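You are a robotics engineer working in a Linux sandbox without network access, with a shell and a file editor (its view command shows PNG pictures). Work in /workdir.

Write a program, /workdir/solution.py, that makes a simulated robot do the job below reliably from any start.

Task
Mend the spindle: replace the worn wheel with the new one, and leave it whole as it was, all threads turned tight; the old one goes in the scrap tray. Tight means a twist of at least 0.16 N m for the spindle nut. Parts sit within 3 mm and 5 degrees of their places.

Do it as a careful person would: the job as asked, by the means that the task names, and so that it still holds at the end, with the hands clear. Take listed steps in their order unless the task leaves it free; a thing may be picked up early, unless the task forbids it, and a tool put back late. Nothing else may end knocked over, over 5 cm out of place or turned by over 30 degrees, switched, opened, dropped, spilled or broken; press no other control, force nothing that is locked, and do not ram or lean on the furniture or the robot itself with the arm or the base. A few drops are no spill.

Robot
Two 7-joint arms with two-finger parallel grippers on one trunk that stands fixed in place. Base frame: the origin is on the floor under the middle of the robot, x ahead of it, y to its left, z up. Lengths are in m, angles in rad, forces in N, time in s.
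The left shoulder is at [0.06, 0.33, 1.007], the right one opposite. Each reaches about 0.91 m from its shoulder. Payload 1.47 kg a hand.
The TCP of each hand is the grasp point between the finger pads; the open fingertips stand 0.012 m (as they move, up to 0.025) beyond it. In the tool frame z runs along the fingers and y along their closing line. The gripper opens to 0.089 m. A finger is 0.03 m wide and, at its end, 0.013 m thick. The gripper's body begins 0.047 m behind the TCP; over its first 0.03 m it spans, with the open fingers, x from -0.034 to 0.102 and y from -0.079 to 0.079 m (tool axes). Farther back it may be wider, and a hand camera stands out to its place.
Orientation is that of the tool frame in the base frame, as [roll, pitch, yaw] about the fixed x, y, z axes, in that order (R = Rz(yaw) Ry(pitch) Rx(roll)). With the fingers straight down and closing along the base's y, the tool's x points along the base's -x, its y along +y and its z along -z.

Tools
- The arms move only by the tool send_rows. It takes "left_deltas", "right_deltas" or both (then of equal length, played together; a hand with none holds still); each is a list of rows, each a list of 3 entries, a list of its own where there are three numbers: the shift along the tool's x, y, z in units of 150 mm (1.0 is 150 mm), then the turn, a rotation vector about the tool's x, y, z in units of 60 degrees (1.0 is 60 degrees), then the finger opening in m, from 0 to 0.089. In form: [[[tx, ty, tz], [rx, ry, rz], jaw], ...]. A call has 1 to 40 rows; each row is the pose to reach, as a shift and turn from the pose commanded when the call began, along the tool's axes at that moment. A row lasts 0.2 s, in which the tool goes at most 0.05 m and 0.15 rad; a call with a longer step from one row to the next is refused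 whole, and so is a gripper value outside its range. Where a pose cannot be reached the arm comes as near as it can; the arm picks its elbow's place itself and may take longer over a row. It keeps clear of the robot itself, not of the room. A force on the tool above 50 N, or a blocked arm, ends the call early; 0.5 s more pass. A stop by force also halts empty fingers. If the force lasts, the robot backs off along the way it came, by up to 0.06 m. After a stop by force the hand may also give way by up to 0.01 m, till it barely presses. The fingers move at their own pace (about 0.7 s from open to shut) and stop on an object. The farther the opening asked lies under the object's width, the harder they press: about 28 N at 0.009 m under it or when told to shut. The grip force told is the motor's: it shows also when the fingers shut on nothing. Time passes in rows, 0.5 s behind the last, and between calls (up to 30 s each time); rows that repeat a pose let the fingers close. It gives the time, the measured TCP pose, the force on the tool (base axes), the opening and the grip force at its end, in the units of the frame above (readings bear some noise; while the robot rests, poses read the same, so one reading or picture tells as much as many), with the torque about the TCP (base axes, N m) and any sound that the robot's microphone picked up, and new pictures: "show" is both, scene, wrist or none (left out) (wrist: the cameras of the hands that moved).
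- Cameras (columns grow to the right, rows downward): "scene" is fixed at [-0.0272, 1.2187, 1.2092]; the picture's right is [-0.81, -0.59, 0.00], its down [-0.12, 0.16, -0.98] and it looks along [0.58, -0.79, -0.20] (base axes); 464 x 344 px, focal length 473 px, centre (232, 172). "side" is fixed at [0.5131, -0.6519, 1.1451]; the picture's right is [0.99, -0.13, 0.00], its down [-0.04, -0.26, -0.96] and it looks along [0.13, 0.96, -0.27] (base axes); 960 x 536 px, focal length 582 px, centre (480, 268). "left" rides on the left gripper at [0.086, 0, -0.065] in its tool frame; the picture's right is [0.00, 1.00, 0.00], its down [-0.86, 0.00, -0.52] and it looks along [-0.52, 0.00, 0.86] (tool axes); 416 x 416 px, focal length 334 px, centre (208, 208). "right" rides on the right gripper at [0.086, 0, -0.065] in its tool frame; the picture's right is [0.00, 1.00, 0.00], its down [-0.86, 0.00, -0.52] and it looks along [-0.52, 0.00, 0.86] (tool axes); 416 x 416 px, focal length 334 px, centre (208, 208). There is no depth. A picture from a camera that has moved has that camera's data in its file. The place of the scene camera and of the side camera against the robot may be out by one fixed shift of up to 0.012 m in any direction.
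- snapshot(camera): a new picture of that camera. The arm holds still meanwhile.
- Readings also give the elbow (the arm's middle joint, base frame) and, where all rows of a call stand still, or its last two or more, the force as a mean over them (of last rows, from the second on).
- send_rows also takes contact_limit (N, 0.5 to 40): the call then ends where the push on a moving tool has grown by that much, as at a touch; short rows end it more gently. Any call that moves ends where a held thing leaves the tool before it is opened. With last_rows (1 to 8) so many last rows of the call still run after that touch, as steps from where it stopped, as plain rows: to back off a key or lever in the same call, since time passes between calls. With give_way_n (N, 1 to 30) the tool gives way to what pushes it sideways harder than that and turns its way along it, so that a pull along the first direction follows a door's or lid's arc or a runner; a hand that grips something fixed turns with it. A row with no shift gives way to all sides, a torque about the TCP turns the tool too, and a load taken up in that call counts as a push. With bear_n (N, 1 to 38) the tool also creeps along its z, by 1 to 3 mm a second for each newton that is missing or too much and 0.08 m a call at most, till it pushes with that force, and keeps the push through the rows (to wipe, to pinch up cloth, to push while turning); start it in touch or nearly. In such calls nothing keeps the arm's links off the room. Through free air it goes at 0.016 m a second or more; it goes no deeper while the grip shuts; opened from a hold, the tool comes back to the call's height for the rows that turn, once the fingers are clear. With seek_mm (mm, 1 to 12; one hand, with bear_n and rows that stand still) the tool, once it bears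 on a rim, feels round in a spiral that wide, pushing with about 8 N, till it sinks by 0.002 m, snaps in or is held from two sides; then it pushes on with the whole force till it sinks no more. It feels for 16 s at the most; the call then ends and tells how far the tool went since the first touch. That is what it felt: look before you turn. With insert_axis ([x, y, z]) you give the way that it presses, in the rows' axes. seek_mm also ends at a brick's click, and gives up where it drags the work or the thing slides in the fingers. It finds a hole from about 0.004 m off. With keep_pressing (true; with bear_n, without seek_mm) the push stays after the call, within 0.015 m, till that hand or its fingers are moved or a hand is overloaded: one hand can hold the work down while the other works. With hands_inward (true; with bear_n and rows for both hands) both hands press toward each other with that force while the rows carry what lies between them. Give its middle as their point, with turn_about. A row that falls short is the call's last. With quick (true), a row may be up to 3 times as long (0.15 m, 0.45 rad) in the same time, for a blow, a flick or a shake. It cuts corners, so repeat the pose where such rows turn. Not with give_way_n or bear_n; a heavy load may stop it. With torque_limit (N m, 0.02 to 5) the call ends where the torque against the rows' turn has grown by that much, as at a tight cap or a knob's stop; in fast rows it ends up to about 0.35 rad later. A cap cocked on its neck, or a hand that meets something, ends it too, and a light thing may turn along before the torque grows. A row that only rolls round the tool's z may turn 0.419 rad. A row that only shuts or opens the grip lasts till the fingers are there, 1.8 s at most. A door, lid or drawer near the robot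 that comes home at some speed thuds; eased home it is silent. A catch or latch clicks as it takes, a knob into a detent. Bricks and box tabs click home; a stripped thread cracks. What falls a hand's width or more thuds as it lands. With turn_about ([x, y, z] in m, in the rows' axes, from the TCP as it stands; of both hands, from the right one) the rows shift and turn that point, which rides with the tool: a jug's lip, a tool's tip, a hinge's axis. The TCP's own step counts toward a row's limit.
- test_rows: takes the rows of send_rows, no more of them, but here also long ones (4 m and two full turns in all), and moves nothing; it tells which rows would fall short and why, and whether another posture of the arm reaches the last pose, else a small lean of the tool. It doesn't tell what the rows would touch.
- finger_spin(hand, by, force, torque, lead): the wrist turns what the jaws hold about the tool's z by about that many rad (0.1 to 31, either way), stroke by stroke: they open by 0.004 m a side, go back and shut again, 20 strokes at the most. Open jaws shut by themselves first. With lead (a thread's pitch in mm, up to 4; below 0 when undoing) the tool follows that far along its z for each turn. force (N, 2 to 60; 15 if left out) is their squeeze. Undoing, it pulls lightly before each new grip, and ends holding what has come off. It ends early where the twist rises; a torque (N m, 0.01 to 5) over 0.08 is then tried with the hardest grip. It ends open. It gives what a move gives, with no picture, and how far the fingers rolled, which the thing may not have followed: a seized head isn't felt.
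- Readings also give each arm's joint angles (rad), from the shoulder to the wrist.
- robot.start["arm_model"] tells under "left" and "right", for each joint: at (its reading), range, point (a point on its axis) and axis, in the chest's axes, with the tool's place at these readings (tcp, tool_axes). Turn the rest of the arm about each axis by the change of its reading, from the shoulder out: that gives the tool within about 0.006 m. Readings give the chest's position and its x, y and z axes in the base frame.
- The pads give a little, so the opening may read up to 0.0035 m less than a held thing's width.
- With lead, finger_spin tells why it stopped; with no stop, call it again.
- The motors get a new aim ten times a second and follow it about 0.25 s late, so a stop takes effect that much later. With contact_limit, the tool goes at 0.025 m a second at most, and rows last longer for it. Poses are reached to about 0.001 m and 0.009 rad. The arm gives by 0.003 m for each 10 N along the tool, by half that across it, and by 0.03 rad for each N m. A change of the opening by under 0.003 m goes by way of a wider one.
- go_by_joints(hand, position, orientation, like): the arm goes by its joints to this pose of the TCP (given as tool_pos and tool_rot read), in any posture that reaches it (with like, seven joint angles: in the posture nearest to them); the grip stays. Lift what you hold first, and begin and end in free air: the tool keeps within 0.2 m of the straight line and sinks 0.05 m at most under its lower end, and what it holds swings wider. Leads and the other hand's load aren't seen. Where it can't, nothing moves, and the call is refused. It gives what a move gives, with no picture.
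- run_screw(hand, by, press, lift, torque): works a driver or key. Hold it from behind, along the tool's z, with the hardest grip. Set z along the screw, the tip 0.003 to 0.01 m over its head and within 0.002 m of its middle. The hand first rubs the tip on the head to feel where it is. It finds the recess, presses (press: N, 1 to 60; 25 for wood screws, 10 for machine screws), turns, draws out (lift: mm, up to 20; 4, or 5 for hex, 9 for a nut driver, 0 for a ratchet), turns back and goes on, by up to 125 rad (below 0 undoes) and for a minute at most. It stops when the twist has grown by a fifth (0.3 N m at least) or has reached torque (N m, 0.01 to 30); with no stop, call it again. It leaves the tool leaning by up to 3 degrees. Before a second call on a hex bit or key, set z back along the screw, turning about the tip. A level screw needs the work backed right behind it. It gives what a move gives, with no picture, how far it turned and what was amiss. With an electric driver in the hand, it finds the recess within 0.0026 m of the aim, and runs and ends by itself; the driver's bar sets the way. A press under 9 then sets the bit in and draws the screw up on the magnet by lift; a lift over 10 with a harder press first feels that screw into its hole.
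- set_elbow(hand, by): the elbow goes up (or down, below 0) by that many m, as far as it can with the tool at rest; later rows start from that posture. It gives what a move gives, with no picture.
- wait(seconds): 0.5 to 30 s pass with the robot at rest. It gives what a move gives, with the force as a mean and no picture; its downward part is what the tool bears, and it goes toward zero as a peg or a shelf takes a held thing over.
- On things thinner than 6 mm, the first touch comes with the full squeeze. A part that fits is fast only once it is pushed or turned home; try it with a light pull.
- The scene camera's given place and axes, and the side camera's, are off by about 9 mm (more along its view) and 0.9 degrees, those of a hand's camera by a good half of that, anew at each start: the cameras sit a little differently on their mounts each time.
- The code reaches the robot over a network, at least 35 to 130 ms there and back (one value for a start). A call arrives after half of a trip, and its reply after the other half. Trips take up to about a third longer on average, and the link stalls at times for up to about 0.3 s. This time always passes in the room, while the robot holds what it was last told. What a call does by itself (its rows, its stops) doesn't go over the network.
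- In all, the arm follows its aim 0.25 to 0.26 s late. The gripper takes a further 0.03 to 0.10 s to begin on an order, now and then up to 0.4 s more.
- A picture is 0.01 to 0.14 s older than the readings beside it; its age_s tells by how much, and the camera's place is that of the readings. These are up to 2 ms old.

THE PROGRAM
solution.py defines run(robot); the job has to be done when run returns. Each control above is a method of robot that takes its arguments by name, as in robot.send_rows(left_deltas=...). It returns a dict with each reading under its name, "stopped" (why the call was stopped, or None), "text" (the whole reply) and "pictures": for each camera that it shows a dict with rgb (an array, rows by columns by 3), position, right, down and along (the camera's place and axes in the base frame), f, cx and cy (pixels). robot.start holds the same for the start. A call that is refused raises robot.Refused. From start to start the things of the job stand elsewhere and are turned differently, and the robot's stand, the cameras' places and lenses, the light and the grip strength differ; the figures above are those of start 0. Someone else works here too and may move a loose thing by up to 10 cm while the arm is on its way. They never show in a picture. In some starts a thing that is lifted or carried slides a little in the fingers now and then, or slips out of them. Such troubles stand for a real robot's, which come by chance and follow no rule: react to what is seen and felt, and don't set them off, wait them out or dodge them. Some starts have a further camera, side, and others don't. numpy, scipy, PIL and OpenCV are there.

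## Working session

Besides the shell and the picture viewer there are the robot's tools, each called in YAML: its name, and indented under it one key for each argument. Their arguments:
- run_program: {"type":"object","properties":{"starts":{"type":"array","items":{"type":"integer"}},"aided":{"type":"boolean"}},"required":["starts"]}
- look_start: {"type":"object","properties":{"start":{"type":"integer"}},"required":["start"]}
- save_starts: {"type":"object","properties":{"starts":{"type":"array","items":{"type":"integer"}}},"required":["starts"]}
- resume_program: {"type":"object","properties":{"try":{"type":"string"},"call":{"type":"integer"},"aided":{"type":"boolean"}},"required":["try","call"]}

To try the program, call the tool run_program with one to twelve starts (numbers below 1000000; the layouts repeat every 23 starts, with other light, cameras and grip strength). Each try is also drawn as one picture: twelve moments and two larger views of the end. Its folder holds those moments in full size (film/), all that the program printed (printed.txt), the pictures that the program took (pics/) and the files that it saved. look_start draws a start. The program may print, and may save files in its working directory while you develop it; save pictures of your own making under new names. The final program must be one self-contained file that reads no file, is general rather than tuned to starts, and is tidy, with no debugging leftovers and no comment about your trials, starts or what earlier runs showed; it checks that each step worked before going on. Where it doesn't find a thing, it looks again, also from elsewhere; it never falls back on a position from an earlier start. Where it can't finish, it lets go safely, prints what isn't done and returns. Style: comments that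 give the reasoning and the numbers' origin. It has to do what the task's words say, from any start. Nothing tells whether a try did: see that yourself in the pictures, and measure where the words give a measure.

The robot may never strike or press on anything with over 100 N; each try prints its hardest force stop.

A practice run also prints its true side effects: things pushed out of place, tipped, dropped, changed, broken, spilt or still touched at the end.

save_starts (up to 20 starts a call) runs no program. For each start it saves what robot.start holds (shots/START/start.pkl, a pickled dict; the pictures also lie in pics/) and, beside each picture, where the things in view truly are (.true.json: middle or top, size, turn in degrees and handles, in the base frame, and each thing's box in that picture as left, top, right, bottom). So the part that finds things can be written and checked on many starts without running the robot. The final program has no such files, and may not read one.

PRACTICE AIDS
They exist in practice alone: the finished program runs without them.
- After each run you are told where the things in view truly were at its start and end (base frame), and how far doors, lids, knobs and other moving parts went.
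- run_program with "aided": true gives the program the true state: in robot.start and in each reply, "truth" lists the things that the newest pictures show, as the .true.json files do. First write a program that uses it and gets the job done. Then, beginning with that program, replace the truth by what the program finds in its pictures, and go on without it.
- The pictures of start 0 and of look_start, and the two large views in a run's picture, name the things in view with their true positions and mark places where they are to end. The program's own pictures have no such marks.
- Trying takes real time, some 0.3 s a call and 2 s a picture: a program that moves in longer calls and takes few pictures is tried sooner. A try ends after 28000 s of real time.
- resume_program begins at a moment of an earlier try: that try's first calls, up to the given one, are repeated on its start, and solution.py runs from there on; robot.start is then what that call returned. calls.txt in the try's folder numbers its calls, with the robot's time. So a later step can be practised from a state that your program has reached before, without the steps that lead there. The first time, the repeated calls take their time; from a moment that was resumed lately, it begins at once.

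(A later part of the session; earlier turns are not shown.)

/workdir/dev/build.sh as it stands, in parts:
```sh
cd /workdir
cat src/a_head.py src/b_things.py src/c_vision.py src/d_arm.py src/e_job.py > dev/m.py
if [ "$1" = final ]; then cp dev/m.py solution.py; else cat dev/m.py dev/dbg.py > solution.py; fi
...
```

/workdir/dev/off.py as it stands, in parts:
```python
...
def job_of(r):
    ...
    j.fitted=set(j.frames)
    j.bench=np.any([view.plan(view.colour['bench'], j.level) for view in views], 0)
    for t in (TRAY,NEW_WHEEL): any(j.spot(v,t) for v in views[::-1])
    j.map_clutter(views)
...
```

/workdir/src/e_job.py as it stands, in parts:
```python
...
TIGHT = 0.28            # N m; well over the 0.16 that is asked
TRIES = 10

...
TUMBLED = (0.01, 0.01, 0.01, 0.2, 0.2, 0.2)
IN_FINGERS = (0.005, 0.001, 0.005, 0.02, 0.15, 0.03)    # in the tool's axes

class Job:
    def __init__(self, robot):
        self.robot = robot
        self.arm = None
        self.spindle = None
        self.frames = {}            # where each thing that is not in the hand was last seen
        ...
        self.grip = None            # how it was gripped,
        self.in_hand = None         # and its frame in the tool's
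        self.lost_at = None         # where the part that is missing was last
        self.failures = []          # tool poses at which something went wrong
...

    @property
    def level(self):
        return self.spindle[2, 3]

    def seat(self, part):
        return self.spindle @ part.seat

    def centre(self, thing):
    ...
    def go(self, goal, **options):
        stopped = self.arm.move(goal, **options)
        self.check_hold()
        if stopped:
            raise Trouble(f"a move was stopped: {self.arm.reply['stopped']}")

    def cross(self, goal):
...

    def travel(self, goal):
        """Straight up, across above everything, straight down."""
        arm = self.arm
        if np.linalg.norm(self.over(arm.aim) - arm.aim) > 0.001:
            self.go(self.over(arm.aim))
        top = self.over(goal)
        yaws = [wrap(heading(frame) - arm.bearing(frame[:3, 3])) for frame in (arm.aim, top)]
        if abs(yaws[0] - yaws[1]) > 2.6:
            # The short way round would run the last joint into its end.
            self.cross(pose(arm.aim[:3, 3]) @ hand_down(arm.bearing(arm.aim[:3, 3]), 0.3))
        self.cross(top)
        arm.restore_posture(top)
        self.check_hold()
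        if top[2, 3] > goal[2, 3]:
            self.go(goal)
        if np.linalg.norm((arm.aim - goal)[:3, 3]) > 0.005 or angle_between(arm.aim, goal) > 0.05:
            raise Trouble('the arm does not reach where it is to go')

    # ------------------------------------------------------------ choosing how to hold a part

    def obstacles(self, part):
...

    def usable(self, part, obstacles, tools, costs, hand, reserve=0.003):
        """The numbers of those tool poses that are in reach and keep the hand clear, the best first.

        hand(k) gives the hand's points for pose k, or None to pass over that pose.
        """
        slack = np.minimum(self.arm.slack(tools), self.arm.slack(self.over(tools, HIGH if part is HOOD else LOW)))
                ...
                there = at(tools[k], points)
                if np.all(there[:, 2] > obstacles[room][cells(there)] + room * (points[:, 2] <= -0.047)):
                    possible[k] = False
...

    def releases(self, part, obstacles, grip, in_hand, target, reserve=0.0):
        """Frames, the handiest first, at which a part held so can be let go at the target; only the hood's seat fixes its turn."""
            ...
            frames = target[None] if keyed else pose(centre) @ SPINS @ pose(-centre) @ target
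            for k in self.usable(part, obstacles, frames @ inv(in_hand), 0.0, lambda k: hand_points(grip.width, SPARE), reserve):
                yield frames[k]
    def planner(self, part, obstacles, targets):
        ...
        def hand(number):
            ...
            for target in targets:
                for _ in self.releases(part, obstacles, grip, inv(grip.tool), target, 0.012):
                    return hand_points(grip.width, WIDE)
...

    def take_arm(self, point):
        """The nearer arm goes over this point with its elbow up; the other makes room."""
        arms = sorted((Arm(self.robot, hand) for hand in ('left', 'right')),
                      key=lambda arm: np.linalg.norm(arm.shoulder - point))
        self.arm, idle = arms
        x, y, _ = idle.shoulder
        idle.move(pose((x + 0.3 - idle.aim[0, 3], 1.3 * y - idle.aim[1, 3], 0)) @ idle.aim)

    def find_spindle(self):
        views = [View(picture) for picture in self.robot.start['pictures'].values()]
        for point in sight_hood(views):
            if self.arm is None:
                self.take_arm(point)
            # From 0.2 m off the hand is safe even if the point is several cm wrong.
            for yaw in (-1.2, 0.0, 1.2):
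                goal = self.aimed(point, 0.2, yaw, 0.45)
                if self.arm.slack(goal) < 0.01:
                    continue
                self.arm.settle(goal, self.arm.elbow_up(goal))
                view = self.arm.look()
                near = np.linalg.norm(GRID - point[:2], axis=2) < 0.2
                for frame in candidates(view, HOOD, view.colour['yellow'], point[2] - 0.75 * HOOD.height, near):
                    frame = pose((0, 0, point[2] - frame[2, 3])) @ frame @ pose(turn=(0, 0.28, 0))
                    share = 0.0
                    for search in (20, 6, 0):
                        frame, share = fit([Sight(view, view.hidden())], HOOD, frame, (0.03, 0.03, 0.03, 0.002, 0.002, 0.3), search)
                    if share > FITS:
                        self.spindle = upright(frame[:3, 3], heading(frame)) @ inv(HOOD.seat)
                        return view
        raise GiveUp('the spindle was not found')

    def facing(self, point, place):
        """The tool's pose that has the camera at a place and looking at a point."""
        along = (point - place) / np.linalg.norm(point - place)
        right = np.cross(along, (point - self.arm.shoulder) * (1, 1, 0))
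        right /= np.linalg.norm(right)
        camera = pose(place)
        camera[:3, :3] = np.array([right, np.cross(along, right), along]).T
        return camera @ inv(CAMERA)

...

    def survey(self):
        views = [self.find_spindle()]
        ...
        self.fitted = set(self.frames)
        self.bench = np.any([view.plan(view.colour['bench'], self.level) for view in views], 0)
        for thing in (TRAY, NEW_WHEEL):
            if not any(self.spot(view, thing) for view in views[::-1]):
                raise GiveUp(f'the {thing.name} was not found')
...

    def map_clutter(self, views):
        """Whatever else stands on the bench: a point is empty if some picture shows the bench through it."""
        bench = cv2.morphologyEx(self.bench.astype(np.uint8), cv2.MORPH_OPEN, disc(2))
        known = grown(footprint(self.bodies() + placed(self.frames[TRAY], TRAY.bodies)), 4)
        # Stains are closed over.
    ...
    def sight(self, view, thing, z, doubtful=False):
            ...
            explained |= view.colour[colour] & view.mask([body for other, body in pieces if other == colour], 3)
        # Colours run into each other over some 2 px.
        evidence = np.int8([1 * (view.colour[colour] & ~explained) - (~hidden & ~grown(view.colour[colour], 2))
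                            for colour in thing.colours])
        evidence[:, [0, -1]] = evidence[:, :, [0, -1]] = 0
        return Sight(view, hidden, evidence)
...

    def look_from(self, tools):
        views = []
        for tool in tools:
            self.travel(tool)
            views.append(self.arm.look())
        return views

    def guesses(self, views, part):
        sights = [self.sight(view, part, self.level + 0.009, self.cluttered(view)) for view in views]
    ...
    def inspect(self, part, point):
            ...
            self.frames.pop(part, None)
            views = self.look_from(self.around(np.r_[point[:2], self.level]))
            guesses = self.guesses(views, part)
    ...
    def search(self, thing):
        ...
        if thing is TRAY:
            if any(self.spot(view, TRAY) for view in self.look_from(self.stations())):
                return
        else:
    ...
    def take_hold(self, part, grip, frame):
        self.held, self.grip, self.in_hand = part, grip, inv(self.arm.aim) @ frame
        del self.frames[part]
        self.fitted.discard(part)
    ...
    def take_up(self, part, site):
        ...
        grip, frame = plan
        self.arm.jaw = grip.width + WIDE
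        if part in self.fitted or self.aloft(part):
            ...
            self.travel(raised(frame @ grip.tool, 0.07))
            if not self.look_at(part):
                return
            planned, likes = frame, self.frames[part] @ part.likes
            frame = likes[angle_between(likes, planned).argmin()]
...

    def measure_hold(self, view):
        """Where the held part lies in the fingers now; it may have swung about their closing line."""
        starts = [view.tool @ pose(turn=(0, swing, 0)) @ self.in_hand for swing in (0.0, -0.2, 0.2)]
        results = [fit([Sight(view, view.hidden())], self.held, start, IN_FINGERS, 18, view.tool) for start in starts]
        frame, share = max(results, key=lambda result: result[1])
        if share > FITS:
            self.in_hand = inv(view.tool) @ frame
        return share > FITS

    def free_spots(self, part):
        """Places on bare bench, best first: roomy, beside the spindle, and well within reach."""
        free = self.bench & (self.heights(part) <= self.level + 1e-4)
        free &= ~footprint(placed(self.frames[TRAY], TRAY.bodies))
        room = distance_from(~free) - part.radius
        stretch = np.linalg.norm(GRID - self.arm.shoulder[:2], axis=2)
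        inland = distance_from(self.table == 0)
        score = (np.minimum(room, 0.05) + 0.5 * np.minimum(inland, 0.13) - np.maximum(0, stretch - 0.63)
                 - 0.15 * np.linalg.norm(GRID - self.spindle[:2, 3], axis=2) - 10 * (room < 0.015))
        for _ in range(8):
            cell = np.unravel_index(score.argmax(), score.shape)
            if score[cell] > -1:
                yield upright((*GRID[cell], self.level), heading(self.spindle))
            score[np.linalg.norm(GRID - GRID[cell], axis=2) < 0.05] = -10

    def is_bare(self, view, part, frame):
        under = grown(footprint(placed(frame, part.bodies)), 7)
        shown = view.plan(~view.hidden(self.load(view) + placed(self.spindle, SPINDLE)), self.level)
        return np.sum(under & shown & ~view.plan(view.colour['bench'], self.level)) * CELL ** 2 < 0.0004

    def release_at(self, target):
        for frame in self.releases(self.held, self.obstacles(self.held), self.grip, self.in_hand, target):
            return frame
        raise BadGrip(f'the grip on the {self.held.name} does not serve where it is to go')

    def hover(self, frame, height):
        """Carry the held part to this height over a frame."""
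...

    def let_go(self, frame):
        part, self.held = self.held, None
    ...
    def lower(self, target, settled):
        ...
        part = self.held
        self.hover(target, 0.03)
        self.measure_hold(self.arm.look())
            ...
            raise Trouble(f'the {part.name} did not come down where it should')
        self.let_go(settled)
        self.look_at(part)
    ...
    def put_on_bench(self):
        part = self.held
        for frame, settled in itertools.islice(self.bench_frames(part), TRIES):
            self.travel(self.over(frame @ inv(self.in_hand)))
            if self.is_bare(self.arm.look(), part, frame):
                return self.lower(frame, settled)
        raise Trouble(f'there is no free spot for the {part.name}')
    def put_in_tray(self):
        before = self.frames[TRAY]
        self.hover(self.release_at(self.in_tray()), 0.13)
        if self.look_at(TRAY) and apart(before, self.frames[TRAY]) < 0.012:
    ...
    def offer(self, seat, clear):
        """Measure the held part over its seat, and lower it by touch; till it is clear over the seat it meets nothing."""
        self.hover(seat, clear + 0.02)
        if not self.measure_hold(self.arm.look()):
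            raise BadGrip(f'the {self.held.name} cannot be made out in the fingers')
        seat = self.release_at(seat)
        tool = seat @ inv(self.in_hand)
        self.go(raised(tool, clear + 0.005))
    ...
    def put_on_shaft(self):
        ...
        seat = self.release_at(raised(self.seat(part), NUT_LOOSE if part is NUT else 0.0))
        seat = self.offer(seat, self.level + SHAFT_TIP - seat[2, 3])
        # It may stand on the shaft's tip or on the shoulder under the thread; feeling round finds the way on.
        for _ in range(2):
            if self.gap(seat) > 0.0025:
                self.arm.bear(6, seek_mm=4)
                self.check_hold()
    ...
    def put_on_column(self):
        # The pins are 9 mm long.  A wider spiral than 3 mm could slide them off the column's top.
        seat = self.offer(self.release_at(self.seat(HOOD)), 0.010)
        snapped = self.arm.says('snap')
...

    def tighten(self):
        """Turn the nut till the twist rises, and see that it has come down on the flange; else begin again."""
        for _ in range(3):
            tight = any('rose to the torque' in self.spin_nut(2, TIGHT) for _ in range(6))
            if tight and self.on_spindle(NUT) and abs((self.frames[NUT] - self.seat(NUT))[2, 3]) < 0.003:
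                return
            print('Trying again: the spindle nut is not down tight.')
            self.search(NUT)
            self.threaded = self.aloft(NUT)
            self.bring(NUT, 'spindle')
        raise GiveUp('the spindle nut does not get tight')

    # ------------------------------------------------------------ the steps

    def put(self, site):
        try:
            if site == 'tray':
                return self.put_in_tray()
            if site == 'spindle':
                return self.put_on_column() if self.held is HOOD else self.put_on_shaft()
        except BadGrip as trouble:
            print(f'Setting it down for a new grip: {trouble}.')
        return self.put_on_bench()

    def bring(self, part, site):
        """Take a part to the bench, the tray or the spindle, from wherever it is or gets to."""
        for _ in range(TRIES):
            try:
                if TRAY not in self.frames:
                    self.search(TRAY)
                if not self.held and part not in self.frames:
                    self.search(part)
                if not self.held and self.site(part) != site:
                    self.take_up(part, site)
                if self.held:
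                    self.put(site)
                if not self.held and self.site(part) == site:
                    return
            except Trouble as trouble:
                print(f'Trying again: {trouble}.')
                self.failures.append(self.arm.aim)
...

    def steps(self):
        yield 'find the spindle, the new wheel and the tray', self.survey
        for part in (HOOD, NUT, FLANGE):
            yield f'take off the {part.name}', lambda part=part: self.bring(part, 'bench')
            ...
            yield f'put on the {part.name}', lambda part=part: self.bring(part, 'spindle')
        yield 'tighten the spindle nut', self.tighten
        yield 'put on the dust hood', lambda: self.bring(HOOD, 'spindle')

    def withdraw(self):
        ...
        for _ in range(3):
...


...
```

View /workdir/v/a.png

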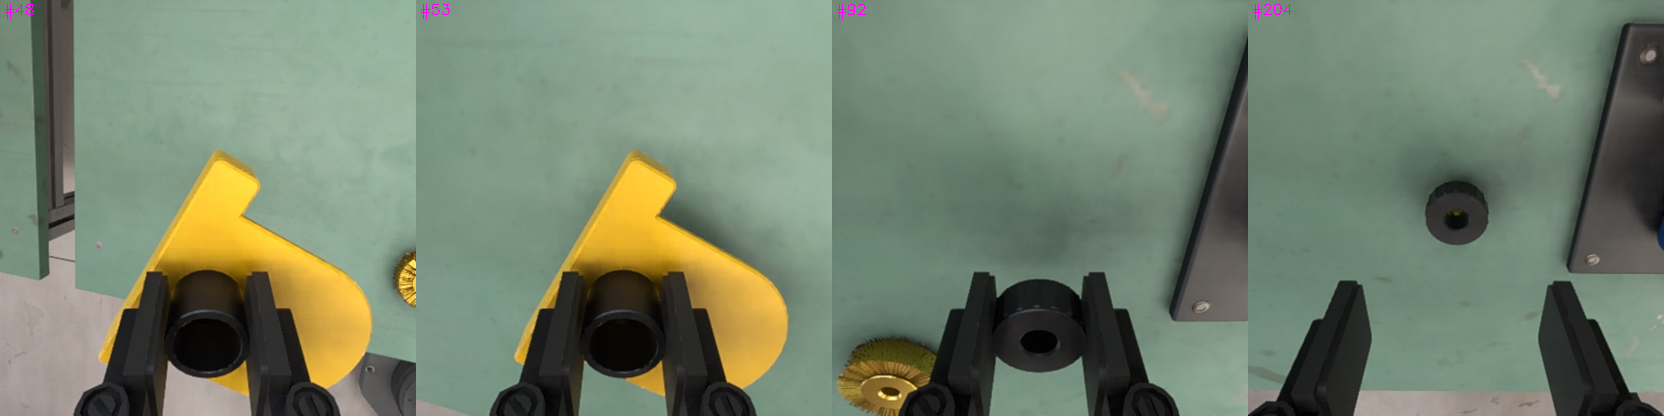

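```bash
cd /workdir/dev && sed -i "s|^def rundir(r): .*|def rundir(r): return r if r.startswith('/') else '/workdir/runs/'+r|" off.py && cat > t_a.py <<'E'
from off import *
D,V=load('024_start4')
ims=[img(V[k],1) for k in (12,16,30)]
save(ims,cols=4)
for c in D['calls']:
    if 42<c[0]<50: print(c[0],c[1],c[3].get('left_tool_pos'),c[3].get('left_tool_rot'),c[3].get('left_force'),c[3].get('left_width'),[(t['centre'],t['tilt']) for t in c[3].get('truth',[]) if 'hood' in t['name']])
E
OMP_NUM_THREADS=1 python3 t_a.py | cut -c1-230
```

```text
43 send_rows [0.7411, 0.2006, 0.9413] [3.141, -0.175, -1.043] [-0.3, -0.2, -1.2] 0.0279 [([0.718, 0.2, 0.909], 0)]
44 send_rows [0.7398, 0.2, 0.9924] [3.141, -0.175, -1.043] [0.5, 0.5, -0.1] 0.0279 [([0.716, 0.2, 0.959], 0)]
45 send_rows [0.6654, 0.5274, 0.9834] [-2.89, -0.309, 0.012] [0.9, -1.0, 0.0] 0.0279 [([0.657, 0.515, 0.945], 16)]
46 go_by_joints [0.6672, 0.5273, 0.984] [-2.891, -0.308, 0.015] [0.0, 0.7, -0.4] 0.0279 [([0.659, 0.516, 0.945], 16)]
47 wait [0.6672, 0.5273, 0.9843] [-2.889, -0.308, 0.015] [0.4, -0.1, -1.0] 0.0279 [([0.659, 0.516, 0.946], 16)]
48 snapshot None None None None [([0.659, 0.516, 0.946], 16)]
49 send_rows [0.6398, 0.5682, 0.9851] [-2.891, -0.309, 0.015] [-0.3, 0.0, -0.9] 0.0279 [([0.631, 0.557, 0.945], 16)]
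```

View /workdir/v/a.png

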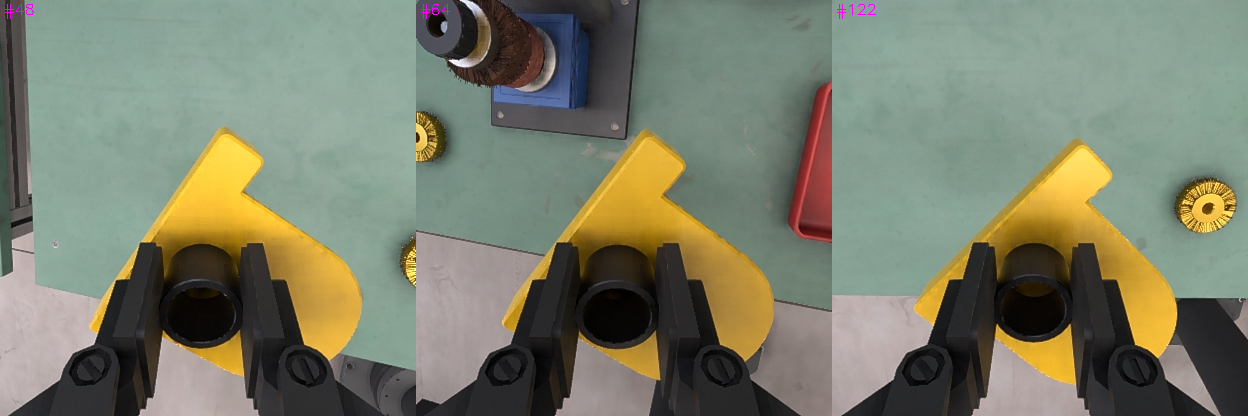

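```bash
cd /workdir && python3 - <<'E'
import sys; sys.path.insert(0,'dev')
from ed import *
f='e_job.py'
sub(f,"IN_FINGERS = (0.005, 0.001, 0.005, 0.02, 0.15, 0.03)    # in the tool's axes",
      "IN_FINGERS = (0.005, 0.001, 0.005, 0.02, 0.15, 0.15)    # y along the closing line, z along the part's")
sub(f,"TRIES = 10","TRIES = 20")
sub(f,"""        self.in_hand = None         # and its frame in the tool's
""","""        self.in_hand = None         # its frame in the tool's,
        self.misses = 0             # and how often something went wrong since
""")
sub(f,"""        self.held, self.grip, self.in_hand = part, grip, inv(self.arm.aim) @ frame
""","""        self.held, self.grip, self.in_hand, self.misses = part, grip, inv(self.arm.aim) @ frame, 0
""")
# finger give at release
sub(f,"""    def usable(self, part, obstacles, tools, costs, hand, reserve=0.003):
        \"\"\"The numbers of those tool poses that are in reach and keep the hand clear, the best first.

        hand(k) gives the hand's points for pose k, or None to pass over that pose.
""","""    def usable(self, part, obstacles, tools, costs, hand, reserve=0.003, give=0.0):
        \"\"\"The numbers of those tool poses that are in reach and keep the hand clear, the best first.

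        hand(k) gives the hand's points for pose k, or None to pass over that pose.
        The arm keeps reserve of its reach; the fingertips may come down early by give.
""")
sub(f,"obstacles[room][cells(there)] + room * (points[:, 2] <= -0.047)):","obstacles[room][cells(there)] + np.where(points[:, 2] <= -0.047, room, -give)):")
sub(f,"def releases(self, part, obstacles, grip, in_hand, target, reserve=0.0):","def releases(self, part, obstacles, grip, in_hand, target, reserve=0.0, give=0.004):")
sub(f,"lambda k: hand_points(grip.width, SPARE), reserve):","lambda k: hand_points(grip.width, SPARE), reserve, give):")
sub(f,"inv(grip.tool), target, 0.012):","inv(grip.tool), target, 0.012, 0.0):")
# glints
sub(f,"""        # Colours run into each other over some 2 px.
        evidence = np.int8([1 * (view.colour[colour] & ~explained) - (~hidden & ~grown(view.colour[colour], 2))
                            for colour in thing.colours])
""","""        # Colours run into each other over some 2 px, and black may glint grey.
        possible = dict(view.colour, black=view.colour['black'] | view.colour['grey'])
        evidence = np.int8([1 * (view.colour[colour] & ~explained) - (~hidden & ~grown(possible[colour], 2))
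                            for colour in thing.colours])
""")
sub(f,"""            if not self.look_at(part):
                return
            planned, likes""","""            if not self.look_at(part):
                return self.failures.append(frame @ grip.tool)
            planned, likes""")
sub(f,"self.arm.jaw = grip.width + WIDE","self.arm.jaw = min(OPEN, grip.width + WIDE)")
between(f,"    def measure_hold(","    def free_spots(",'''    def measure_hold(self, view):
        """Find where the held part lies in the fingers now; tells whether it could be made out.

        As it slides it swings about their closing line and spins about its own z, which shows on the hood alone.
        """
        grasp = np.clip(at(self.in_hand, self.held.centre), (-PAD, 0, 0), (PAD, 0, fingertip(self.grip.width)))
        slant = math.atan2(self.in_hand[0, 2], self.in_hand[2, 2])
        sights, results = [Sight(view, view.hidden())], []
        spins = (0.0, -0.3, 0.3, -0.6, 0.6) if self.held is HOOD else (0.0,)
        for swings in ((0.0, -0.2, 0.2), (-0.5, 0.5, -0.8, 0.8, -1.1, 1.1, -1.4, 1.4)):
            for swing, spin in itertools.product(swings, spins):
                start = view.tool @ pose(grasp, (0, swing, 0)) @ pose(-grasp) @ self.in_hand @ upright((0, 0, 0), spin)
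                results.append(fit(sights, self.held, start, IN_FINGERS, 18, view.tool @ pose(turn=(0, slant + swing, 0))))
            frame, share = max(results, key=lambda result: result[1])
            if share > 0.8:
                break
        if share > FITS:
            self.in_hand = inv(view.tool) @ frame
        return share > FITS

    def present(self, frame, height):
        """Carry the held part to this height over a frame.  Gives a picture from there and whether it shows the part.

        The room kept round the hand allows for a slide of 6 mm and 5 degrees; a greater one needs a new plan.
        """
        before = self.in_hand
        self.travel(raised(frame @ inv(before), height))
        view = self.arm.look()
        self.check_hold()
        seen = self.measure_hold(view)
        if np.linalg.norm((self.in_hand - before)[:3, 3]) > 0.006 or angle_between(self.in_hand, before) > math.radians(5):
            raise Trouble(f'the {self.held.name} has slid in the fingers')
        return view, seen

''')
between(f,"    def hover(","    def let_go(","")
between(f,"        self.hover(target, 0.03)","        self.let_go(settled)","""        _, seen = self.present(target, 0.035)
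        doubt = 0.007 if seen else 0.025
        tool = target @ inv(self.in_hand)
        self.go(raised(tool, doubt + 0.005))
        touched = self.arm.touch(raised(tool, -doubt - 0.005))
        self.check_hold()
        if not touched or self.arm.aim[2, 3] > tool[2, 3] + doubt:
            raise Trouble(f'the {part.name} did not come down where it should')
""")
sub(f,"""        for frame, settled in itertools.islice(self.bench_frames(part), TRIES):
            self.travel(self.over(frame @ inv(self.in_hand)))
            if self.is_bare(self.arm.look(), part, frame):
""","""        for frame, settled in itertools.islice(self.bench_frames(part), 10):
            view, seen = self.present(frame, 0.17)
            if not seen or self.is_bare(view, part, frame):
""")
sub(f,"self.hover(self.release_at(self.in_tray()), 0.13)","self.present(self.release_at(self.in_tray()), 0.13)")
sub(f,"""        self.hover(seat, clear + 0.02)
        if not self.measure_hold(self.arm.look()):
            raise BadGrip(f'the {self.held.name} cannot be made out in the fingers')
        seat = self.release_at(seat)
""","""        _, seen = self.present(seat, clear + 0.02)
        if not seen:
            raise BadGrip(f'the {self.held.name} cannot be made out in the fingers')
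""")
sub(f,"""        self.check_hold()
        return seat

    def leave_fitted""","""        self.check_hold()

    def leave_fitted""")
sub(f,"        seat = self.offer(seat, self.level + SHAFT_TIP - seat[2, 3])","        self.offer(seat, self.level + SHAFT_TIP - seat[2, 3])")
sub(f,"""        if self.gap(seat) > 0.0025:
            raise Trouble""","""        if self.gap(seat) > 0.004:
            raise Trouble""")
sub(f,"        seat = self.offer(self.release_at(self.seat(HOOD)), 0.010)","        seat = self.release_at(self.seat(HOOD))\n        self.offer(seat, 0.010)")
between(f,"    def tighten(","    def steps(",'''    def tighten(self):
        """Turn the nut till the twist rises; tells whether it has then come down on the flange."""
        self.bring(NUT, 'spindle')
        self.travel(raised(self.seat(NUT), 0.045) @ NUT.grips[0].tool)
        tight = any('rose to the torque' in self.spin_nut(2, TIGHT) for _ in range(6))
        if tight and self.on_spindle(NUT) and abs((self.frames[NUT] - self.seat(NUT))[2, 3]) < 0.003:
            return True
        self.search(NUT)
        self.threaded = self.aloft(NUT)
        raise Trouble('the spindle nut is not down tight')

    # ------------------------------------------------------------ the steps

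    def persist(self, attempt, failure, tries=TRIES):
        """Repeat an attempt till it tells that it has worked; after a trouble the hand first gets clear."""
        for _ in range(tries):
            try:
                if attempt():
                    return
            except Trouble as trouble:
                print(f'Trying again: {trouble}.')
                self.failures.append(self.arm.aim)
                self.misses += 1
                self.arm.move(self.over(self.arm.aim), step=0.015)
                if not self.held:
                    self.arm.move(jaw=OPEN)
        raise GiveUp(failure)

    def put(self, site):
        try:
            if site != 'bench' and self.misses > 3:
                raise BadGrip(f'too much has gone wrong with this hold on the {self.held.name}')
            if site == 'tray':
                return self.put_in_tray()
            if site == 'spindle':
                return self.put_on_column() if self.held is HOOD else self.put_on_shaft()
        except BadGrip as trouble:
            print(f'Setting it down for a new grip: {trouble}.')
        return self.put_on_bench()

    def bring(self, part, site):
        """Take a part to the bench, the tray or the spindle, from wherever it is or gets to."""
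        def attempt():
            if TRAY not in self.frames:
                self.search(TRAY)
            if not self.held and part not in self.frames:
                self.search(part)
            if not self.held and self.site(part) != site:
                self.take_up(part, site)
            if self.held:
                self.put(site)
            return not self.held and self.site(part) == site

        self.persist(attempt, f'the {part.name} could not be brought to the {site}')

''')
sub(f,"        yield 'tighten the spindle nut', self.tighten\n","        yield 'tighten the spindle nut', lambda: self.persist(self.tighten, 'the spindle nut does not get tight', 4)\n")
between(f,"    def withdraw(",None,'''    def withdraw(self):
        """Set down what is still held, and take the hand up and back from the work."""
        def set_down():
            if self.held:
                self.put_on_bench()
            return True

        if self.spindle is not None:
            self.persist(set_down, 'what the hand holds could not be set down')
            self.arm.move(self.over(self.arm.aim))
            self.arm.move(self.spindle @ pose((-0.15, 0, 0.36)) @ hand_down(0, NADIR))


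def run(robot):
    job = Job(robot)
    steps = list(job.steps())
    try:
        while steps:
            steps[0][1]()
            steps.pop(0)
    except (GiveUp, Trouble, robot.Refused) as reason:
        print(f'Stopped: {reason}.')
        print('Not done: ' + '; '.join(name for name, _ in steps) + '.')
    try:
        job.withdraw()
    except (GiveUp, robot.Refused) as reason:
        print(f'The hand is not clear: {reason}.')
''')
E
bash dev/build.sh; cd dev; cat > t_hold.py <<'E'
"""replay of in-hand measurements incl. bare views"""
from off import *
import time
def go(r,name,calls,width):
    j,D,V=job_of(r); part=TH[name]; j.held=part; j.grip=Grip(None,width,0)
    first=True
    for k,v in enumerate(V):
        if v.call in calls:
            if first:
                F=[f for f in D['fits'] if f[0]==k]
                if F: j.in_hand=inv(v.tool)@F[0][2]
                else: j.in_hand=inv([g for g in PORT_GRIPS if abs(g.cost-math.radians(10))<1e-6 and abs(math.degrees(heading(g.tool))+60)<1][0].tool)
                first=False
            b=j.in_hand; t=time.time(); ok=j.measure_hold(v); fr=v.tool@j.in_hand; q=v.truth[name]
            c={'dust hood': (-0.023, 0, -0.0025), 'spindle nut': (0, 0, 0.01), 'clamp flange': (0, 0, 0.005)}.get(name,(0,0,.008))
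            sh=fit([Sight(v,v.hidden())],part,fr,(1e-4,)*6,0)[1]
            print(v.call,ok,'%.2f'%sh,(at(fr,c)-q['centre'])*1000,'tilt %.1f/%s'%(math.degrees(tilt(fr)),q['tilt']),'yaw %.1f/%s'%(math.degrees(heading(fr))-90,q['turned'] if 'turned' in q else q.get('turn')),'chg %.1f'%math.degrees(angle_between(b,j.in_hand)),'%.1fs'%(time.time()-t))
go('024_start4','dust hood',[48,64,122,148],0.028)
go('024_start4','dust hood',[148],0.028)
go('024_start8','clamp flange',[318,328,337,347,356],0.038)
E
OMP_NUM_THREADS=1 python3 t_hold.py
```

```text
1672 solution.py
48 True 0.94 [ 0.53  0.6  -0.74] tilt 15.9/16 yaw -30.0/None chg 4.2 1.0s
64 True 0.94 [-0.33  0.27 -0.62] tilt 15.8/16 yaw -33.0/None chg 2.9 1.0s
122 True 0.94 [-0.33 -0.1  -0.1 ] tilt 1.5/1 yaw -44.0/None chg 7.5 0.9s
148 True 0.95 [0.68 0.95 0.36] tilt 14.4/15 yaw -40.8/None chg 0.6 0.8s
148 True 0.96 [0.7  0.92 0.32] tilt 14.6/15 yaw -40.9/None chg 14.7 1.0s
318 True 0.74 [-2.46 -2.05  1.9 ] tilt 74.6/54 yaw -72.7/None chg 74.5 0.5s
328 True 0.76 [ 3.7  -0.86  2.49] tilt 78.2/54 yaw 73.3/None chg 4.5 0.5s
337 True 0.77 [-3.31 -2.07  2.89] tilt 80.1/53 yaw -90.9/None chg 1.9 0.4s
347 True 0.71 [ 3.99 -1.9   3.11] tilt 83.4/53 yaw 41.4/None chg 3.4 0.4s
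356 True 0.84 [-3.02 -2.64  3.92] tilt 79.0/49 yaw -89.9/None chg 4.4 0.2s
```

```bash
cd /workdir && python3 - <<'E'
import sys; sys.path.insert(0,'dev')
from ed import *
f='e_job.py'
sub(f,"""        self.arm = None
""","""        self.arms = [Arm(robot, hand) for hand in ('left', 'right')]
        self.arm = None             # the one that works
""")
sub(f,"""    def seat(self, part):
""","""    @property
    def sure(self):
        \"\"\"Whether the hold is good enough for fine work.\"\"\"
        return self.grip.firm and self.misses <= 3

    def seat(self, part):
""")
between(f,"    def travel(","    # ------------------------------------------------------------ choosing",'''    def travel(self, goal):
        """Straight up, across above everything, straight down."""
        arm = self.arm
        if apart(arm.aim, goal) > 0.01 or angle_between(arm.aim, goal) > 0.1 or goal[2, 3] > arm.aim[2, 3]:
            if np.linalg.norm(self.over(arm.aim) - arm.aim) > 0.001:
                self.go(self.over(arm.aim))
            top = self.over(goal)
            yaws = [wrap(heading(frame) - arm.bearing(frame[:3, 3])) for frame in (arm.aim, top)]
            if abs(yaws[0] - yaws[1]) > 2.6:
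                # The short way round would run the last joint into its end.
                self.cross(pose(arm.aim[:3, 3]) @ hand_down(arm.bearing(arm.aim[:3, 3]), 0.3))
            self.cross(top)
            arm.restore_posture(top)
            self.check_hold()
        if not np.allclose(arm.aim, goal):
            self.go(goal)
        if np.linalg.norm((arm.aim - goal)[:3, 3]) > 0.005 or angle_between(arm.aim, goal) > 0.05:
            raise Trouble('the arm does not reach where it is to go')

''')
between(f,"    def take_arm(","    def facing(",'''    def take_arm(self, point):
        """The arm nearer to this point is to work; the other makes room."""
        self.arm, idle = sorted(self.arms, key=lambda arm: np.linalg.norm(arm.shoulder - point))
        place = idle.shoulder * (1, 1.3, 1) + (0.3, 0, 0.18)
        idle.move(pose(place - idle.aim[:3, 3]) @ idle.aim)

    def likely_hoods(self):
        """Places of the hood by the start's pictures; then also by new ones from both hands, which look ahead to either side."""
        views = [View(picture) for picture in self.robot.start['pictures'].values()]
        yield from sight_hood(views)
        for yaw in (-0.5, 0.5):
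            for arm in self.arms:
                goal = upright(arm.shoulder + (0.45, 0, 0.18), yaw) @ hand_down(0, NADIR + 0.3)
                arm.settle(goal, arm.elbow_up(goal))
                views.append(arm.look())
            yield from sight_hood(views)

    def find_spindle(self):
        for point in self.likely_hoods():
            self.take_arm(point)
            # From 0.2 m off the hand is safe even if the point is several cm wrong.
            for yaw in (-1.2, 0.0, 1.2):
                goal = self.aimed(point, 0.2, yaw, 0.45)
                if self.arm.slack(goal) < 0.01:
                    continue
                self.arm.settle(goal, self.arm.elbow_up(goal))
                view = self.arm.look()
                near = np.linalg.norm(GRID - point[:2], axis=2) < 0.2
                for frame in candidates(view, HOOD, view.colour['yellow'], point[2] - 0.75 * HOOD.height, near):
                    frame = pose((0, 0, point[2] - frame[2, 3])) @ frame @ pose(turn=(0, 0.28, 0))
                    share = 0.0
                    for search in (20, 6, 0):
                        frame, share = fit([Sight(view, view.hidden())], HOOD, frame, (0.03, 0.03, 0.03, 0.002, 0.002, 0.3), search)
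                    if share > FITS:
                        self.spindle = upright(frame[:3, 3], heading(frame)) @ inv(HOOD.seat)
                        return view
        raise GiveUp('the spindle was not found')

''')
between(f,"    def survey(","    def map_clutter(",'''    def sweep(self):
        """Pictures, taken as they are asked for, from the stations and then from all round either side of the spindle."""
        sides = [self.around(at(self.spindle, (-0.03, y, 0))) for y in (0.2, -0.2)]
        return self.look_from(itertools.chain(self.stations(), *sides))

    def survey(self):
        views = [self.find_spindle()]
        hood = at(self.spindle, (0.0, 0.0, 0.17))
        # Views from all round part the camera's level offset from the spindle's place; leaning ones, its height.
        for distance, yaw, lean in ((0.09, -2.3, 0.1), (0.14, -1.1, 0.3), (0.08, 0.0, 0.1), (0.08, 0.0, 0.6),
                                    (0.09, 1.1, 0.1), (0.14, 2.3, 0.3), (0.10, 1.3, 0.5)):
            self.go(self.aimed(hood, distance, yaw, lean))
            views.append(self.arm.look())
        for tool in self.stations():
            self.go(tool)
            views.append(self.arm.look())
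        spindle, mount, share = calibrate(views, self.spindle)
        if share < FITS:
            raise Trouble('the spindle does not look as it should')
        self.spindle, self.arm.mount = spindle, mount
        self.frames = {part: self.seat(part) for part in (HOOD, NUT, FLANGE, WORN_WHEEL)}
        self.fitted = set(self.frames)
        for thing in (TRAY, NEW_WHEEL):
            if not any(self.spot(view, thing) for view in itertools.chain(views[::-1], self.sweep())):
                raise Trouble(f'the {thing.name} is nowhere to be seen')
        self.map_clutter(views)
        return True

''')
sub(f,"""        bench = cv2.morphologyEx(self.bench.astype(np.uint8), cv2.MORPH_OPEN, disc(2))
""","""        bench = np.any([view.plan(view.colour['bench'], self.level) for view in views], 0)
        bench = cv2.morphologyEx(bench.astype(np.uint8), cv2.MORPH_OPEN, disc(2))
""")
between(f,"    def look_from(","    def guesses(",'''    def look_from(self, tools):
        for tool in tools:
            self.travel(tool)
            yield self.arm.look()

''')
sub(f,"views = self.look_from(self.around(np.r_[point[:2], self.level]))","views = list(self.look_from(self.around(np.r_[point[:2], self.level])))")
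sub(f,"for view in self.look_from(self.stations())):\n                return","for view in self.sweep()):\n                return")
sub(f,"""        if np.linalg.norm((self.in_hand - before)[:3, 3]) > 0.006 or angle_between(self.in_hand, before) > math.radians(5):
""","""        turn = math.degrees(angle_between(self.in_hand, before))
        if turn > 30:
            # It has rolled onto the corners of the pads.
            self.grip = self.grip._replace(firm=False)
        if turn > 5 or np.linalg.norm((self.in_hand - before)[:3, 3]) > 0.006:
""")
sub(f,"doubt = 0.007 if seen else 0.025","doubt = 0.007 if seen and self.sure else 0.025")
sub(f,"""        self.travel(raised(self.seat(NUT), 0.045) @ NUT.grips[0].tool)
""","")
sub(f,"""                    self.arm.move(jaw=OPEN)
        raise GiveUp(failure)""","""                    self.arm.move(jaw=OPEN)
                self.arm.settle(self.arm.aim)
        raise GiveUp(failure)""")
sub(f,"""            if site != 'bench' and self.misses > 3:
                raise BadGrip(f'too much has gone wrong with this hold on the {self.held.name}')
""","""            if site == 'spindle' and not self.sure:
                raise BadGrip(f'the hold on the {self.held.name} is not good enough to fit it')
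""")
sub(f,"""    def steps(self):
        yield 'find the spindle, the new wheel and the tray', self.survey
""","""    def check_tray(self):
        \"\"\"The worn wheel lies loose, so it may have been moved since.\"\"\"
        if TRAY in self.frames and WORN_WHEEL in self.frames:
            self.travel(self.over(upright(self.centre(TRAY), self.arm.bearing(self.centre(TRAY))) @ hand_down(0, NADIR)))
            self.look_at(TRAY)
            self.look_at(WORN_WHEEL)
        self.bring(WORN_WHEEL, 'tray')
        return True

    def steps(self):
        yield 'find the spindle, the new wheel and the tray', lambda: self.persist(self.survey, 'the bench could not be made out', 3)
""")
sub(f,"""        yield 'put on the dust hood', lambda: self.bring(HOOD, 'spindle')
""","""        yield 'put on the dust hood', lambda: self.bring(HOOD, 'spindle')
        yield 'see the worn wheel in the tray', lambda: self.persist(self.check_tray, 'the tray could not be looked into', 3)
""")
sub('/workdir/dev/off.py',"    j.bench=np.any([view.plan(view.colour['bench'], j.level) for view in views], 0)\n","")
E
grep -n "self.bench" src/e_job.py; bash dev/build.sh; cd dev; OMP_NUM_THREADS=1 python3 t_hold.py | head -2
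```

```text
34:        self.bench = None           # map: where it is bare
343:        self.bench = cv2.morphologyEx(bench | known, cv2.MORPH_CLOSE, disc(5)) > 0
344:        self.table = paint(bench.shape, [np.argwhere(self.bench)[:, ::-1]])
345:        solid = cv2.erode(self.table, disc(5)) > self.bench
599:        free = self.bench & (self.heights(part) <= self.level + 1e-4)
658:        for frame, settled in itertools.islice(self.bench_frames(part), 10):
1705 solution.py
48 True 0.94 [ 0.53  0.6  -0.74] tilt 15.9/16 yaw -30.0/None chg 4.2 1.0s
64 True 0.94 [-0.33  0.27 -0.62] tilt 15.8/16 yaw -33.0/None chg 2.9 0.8s
```

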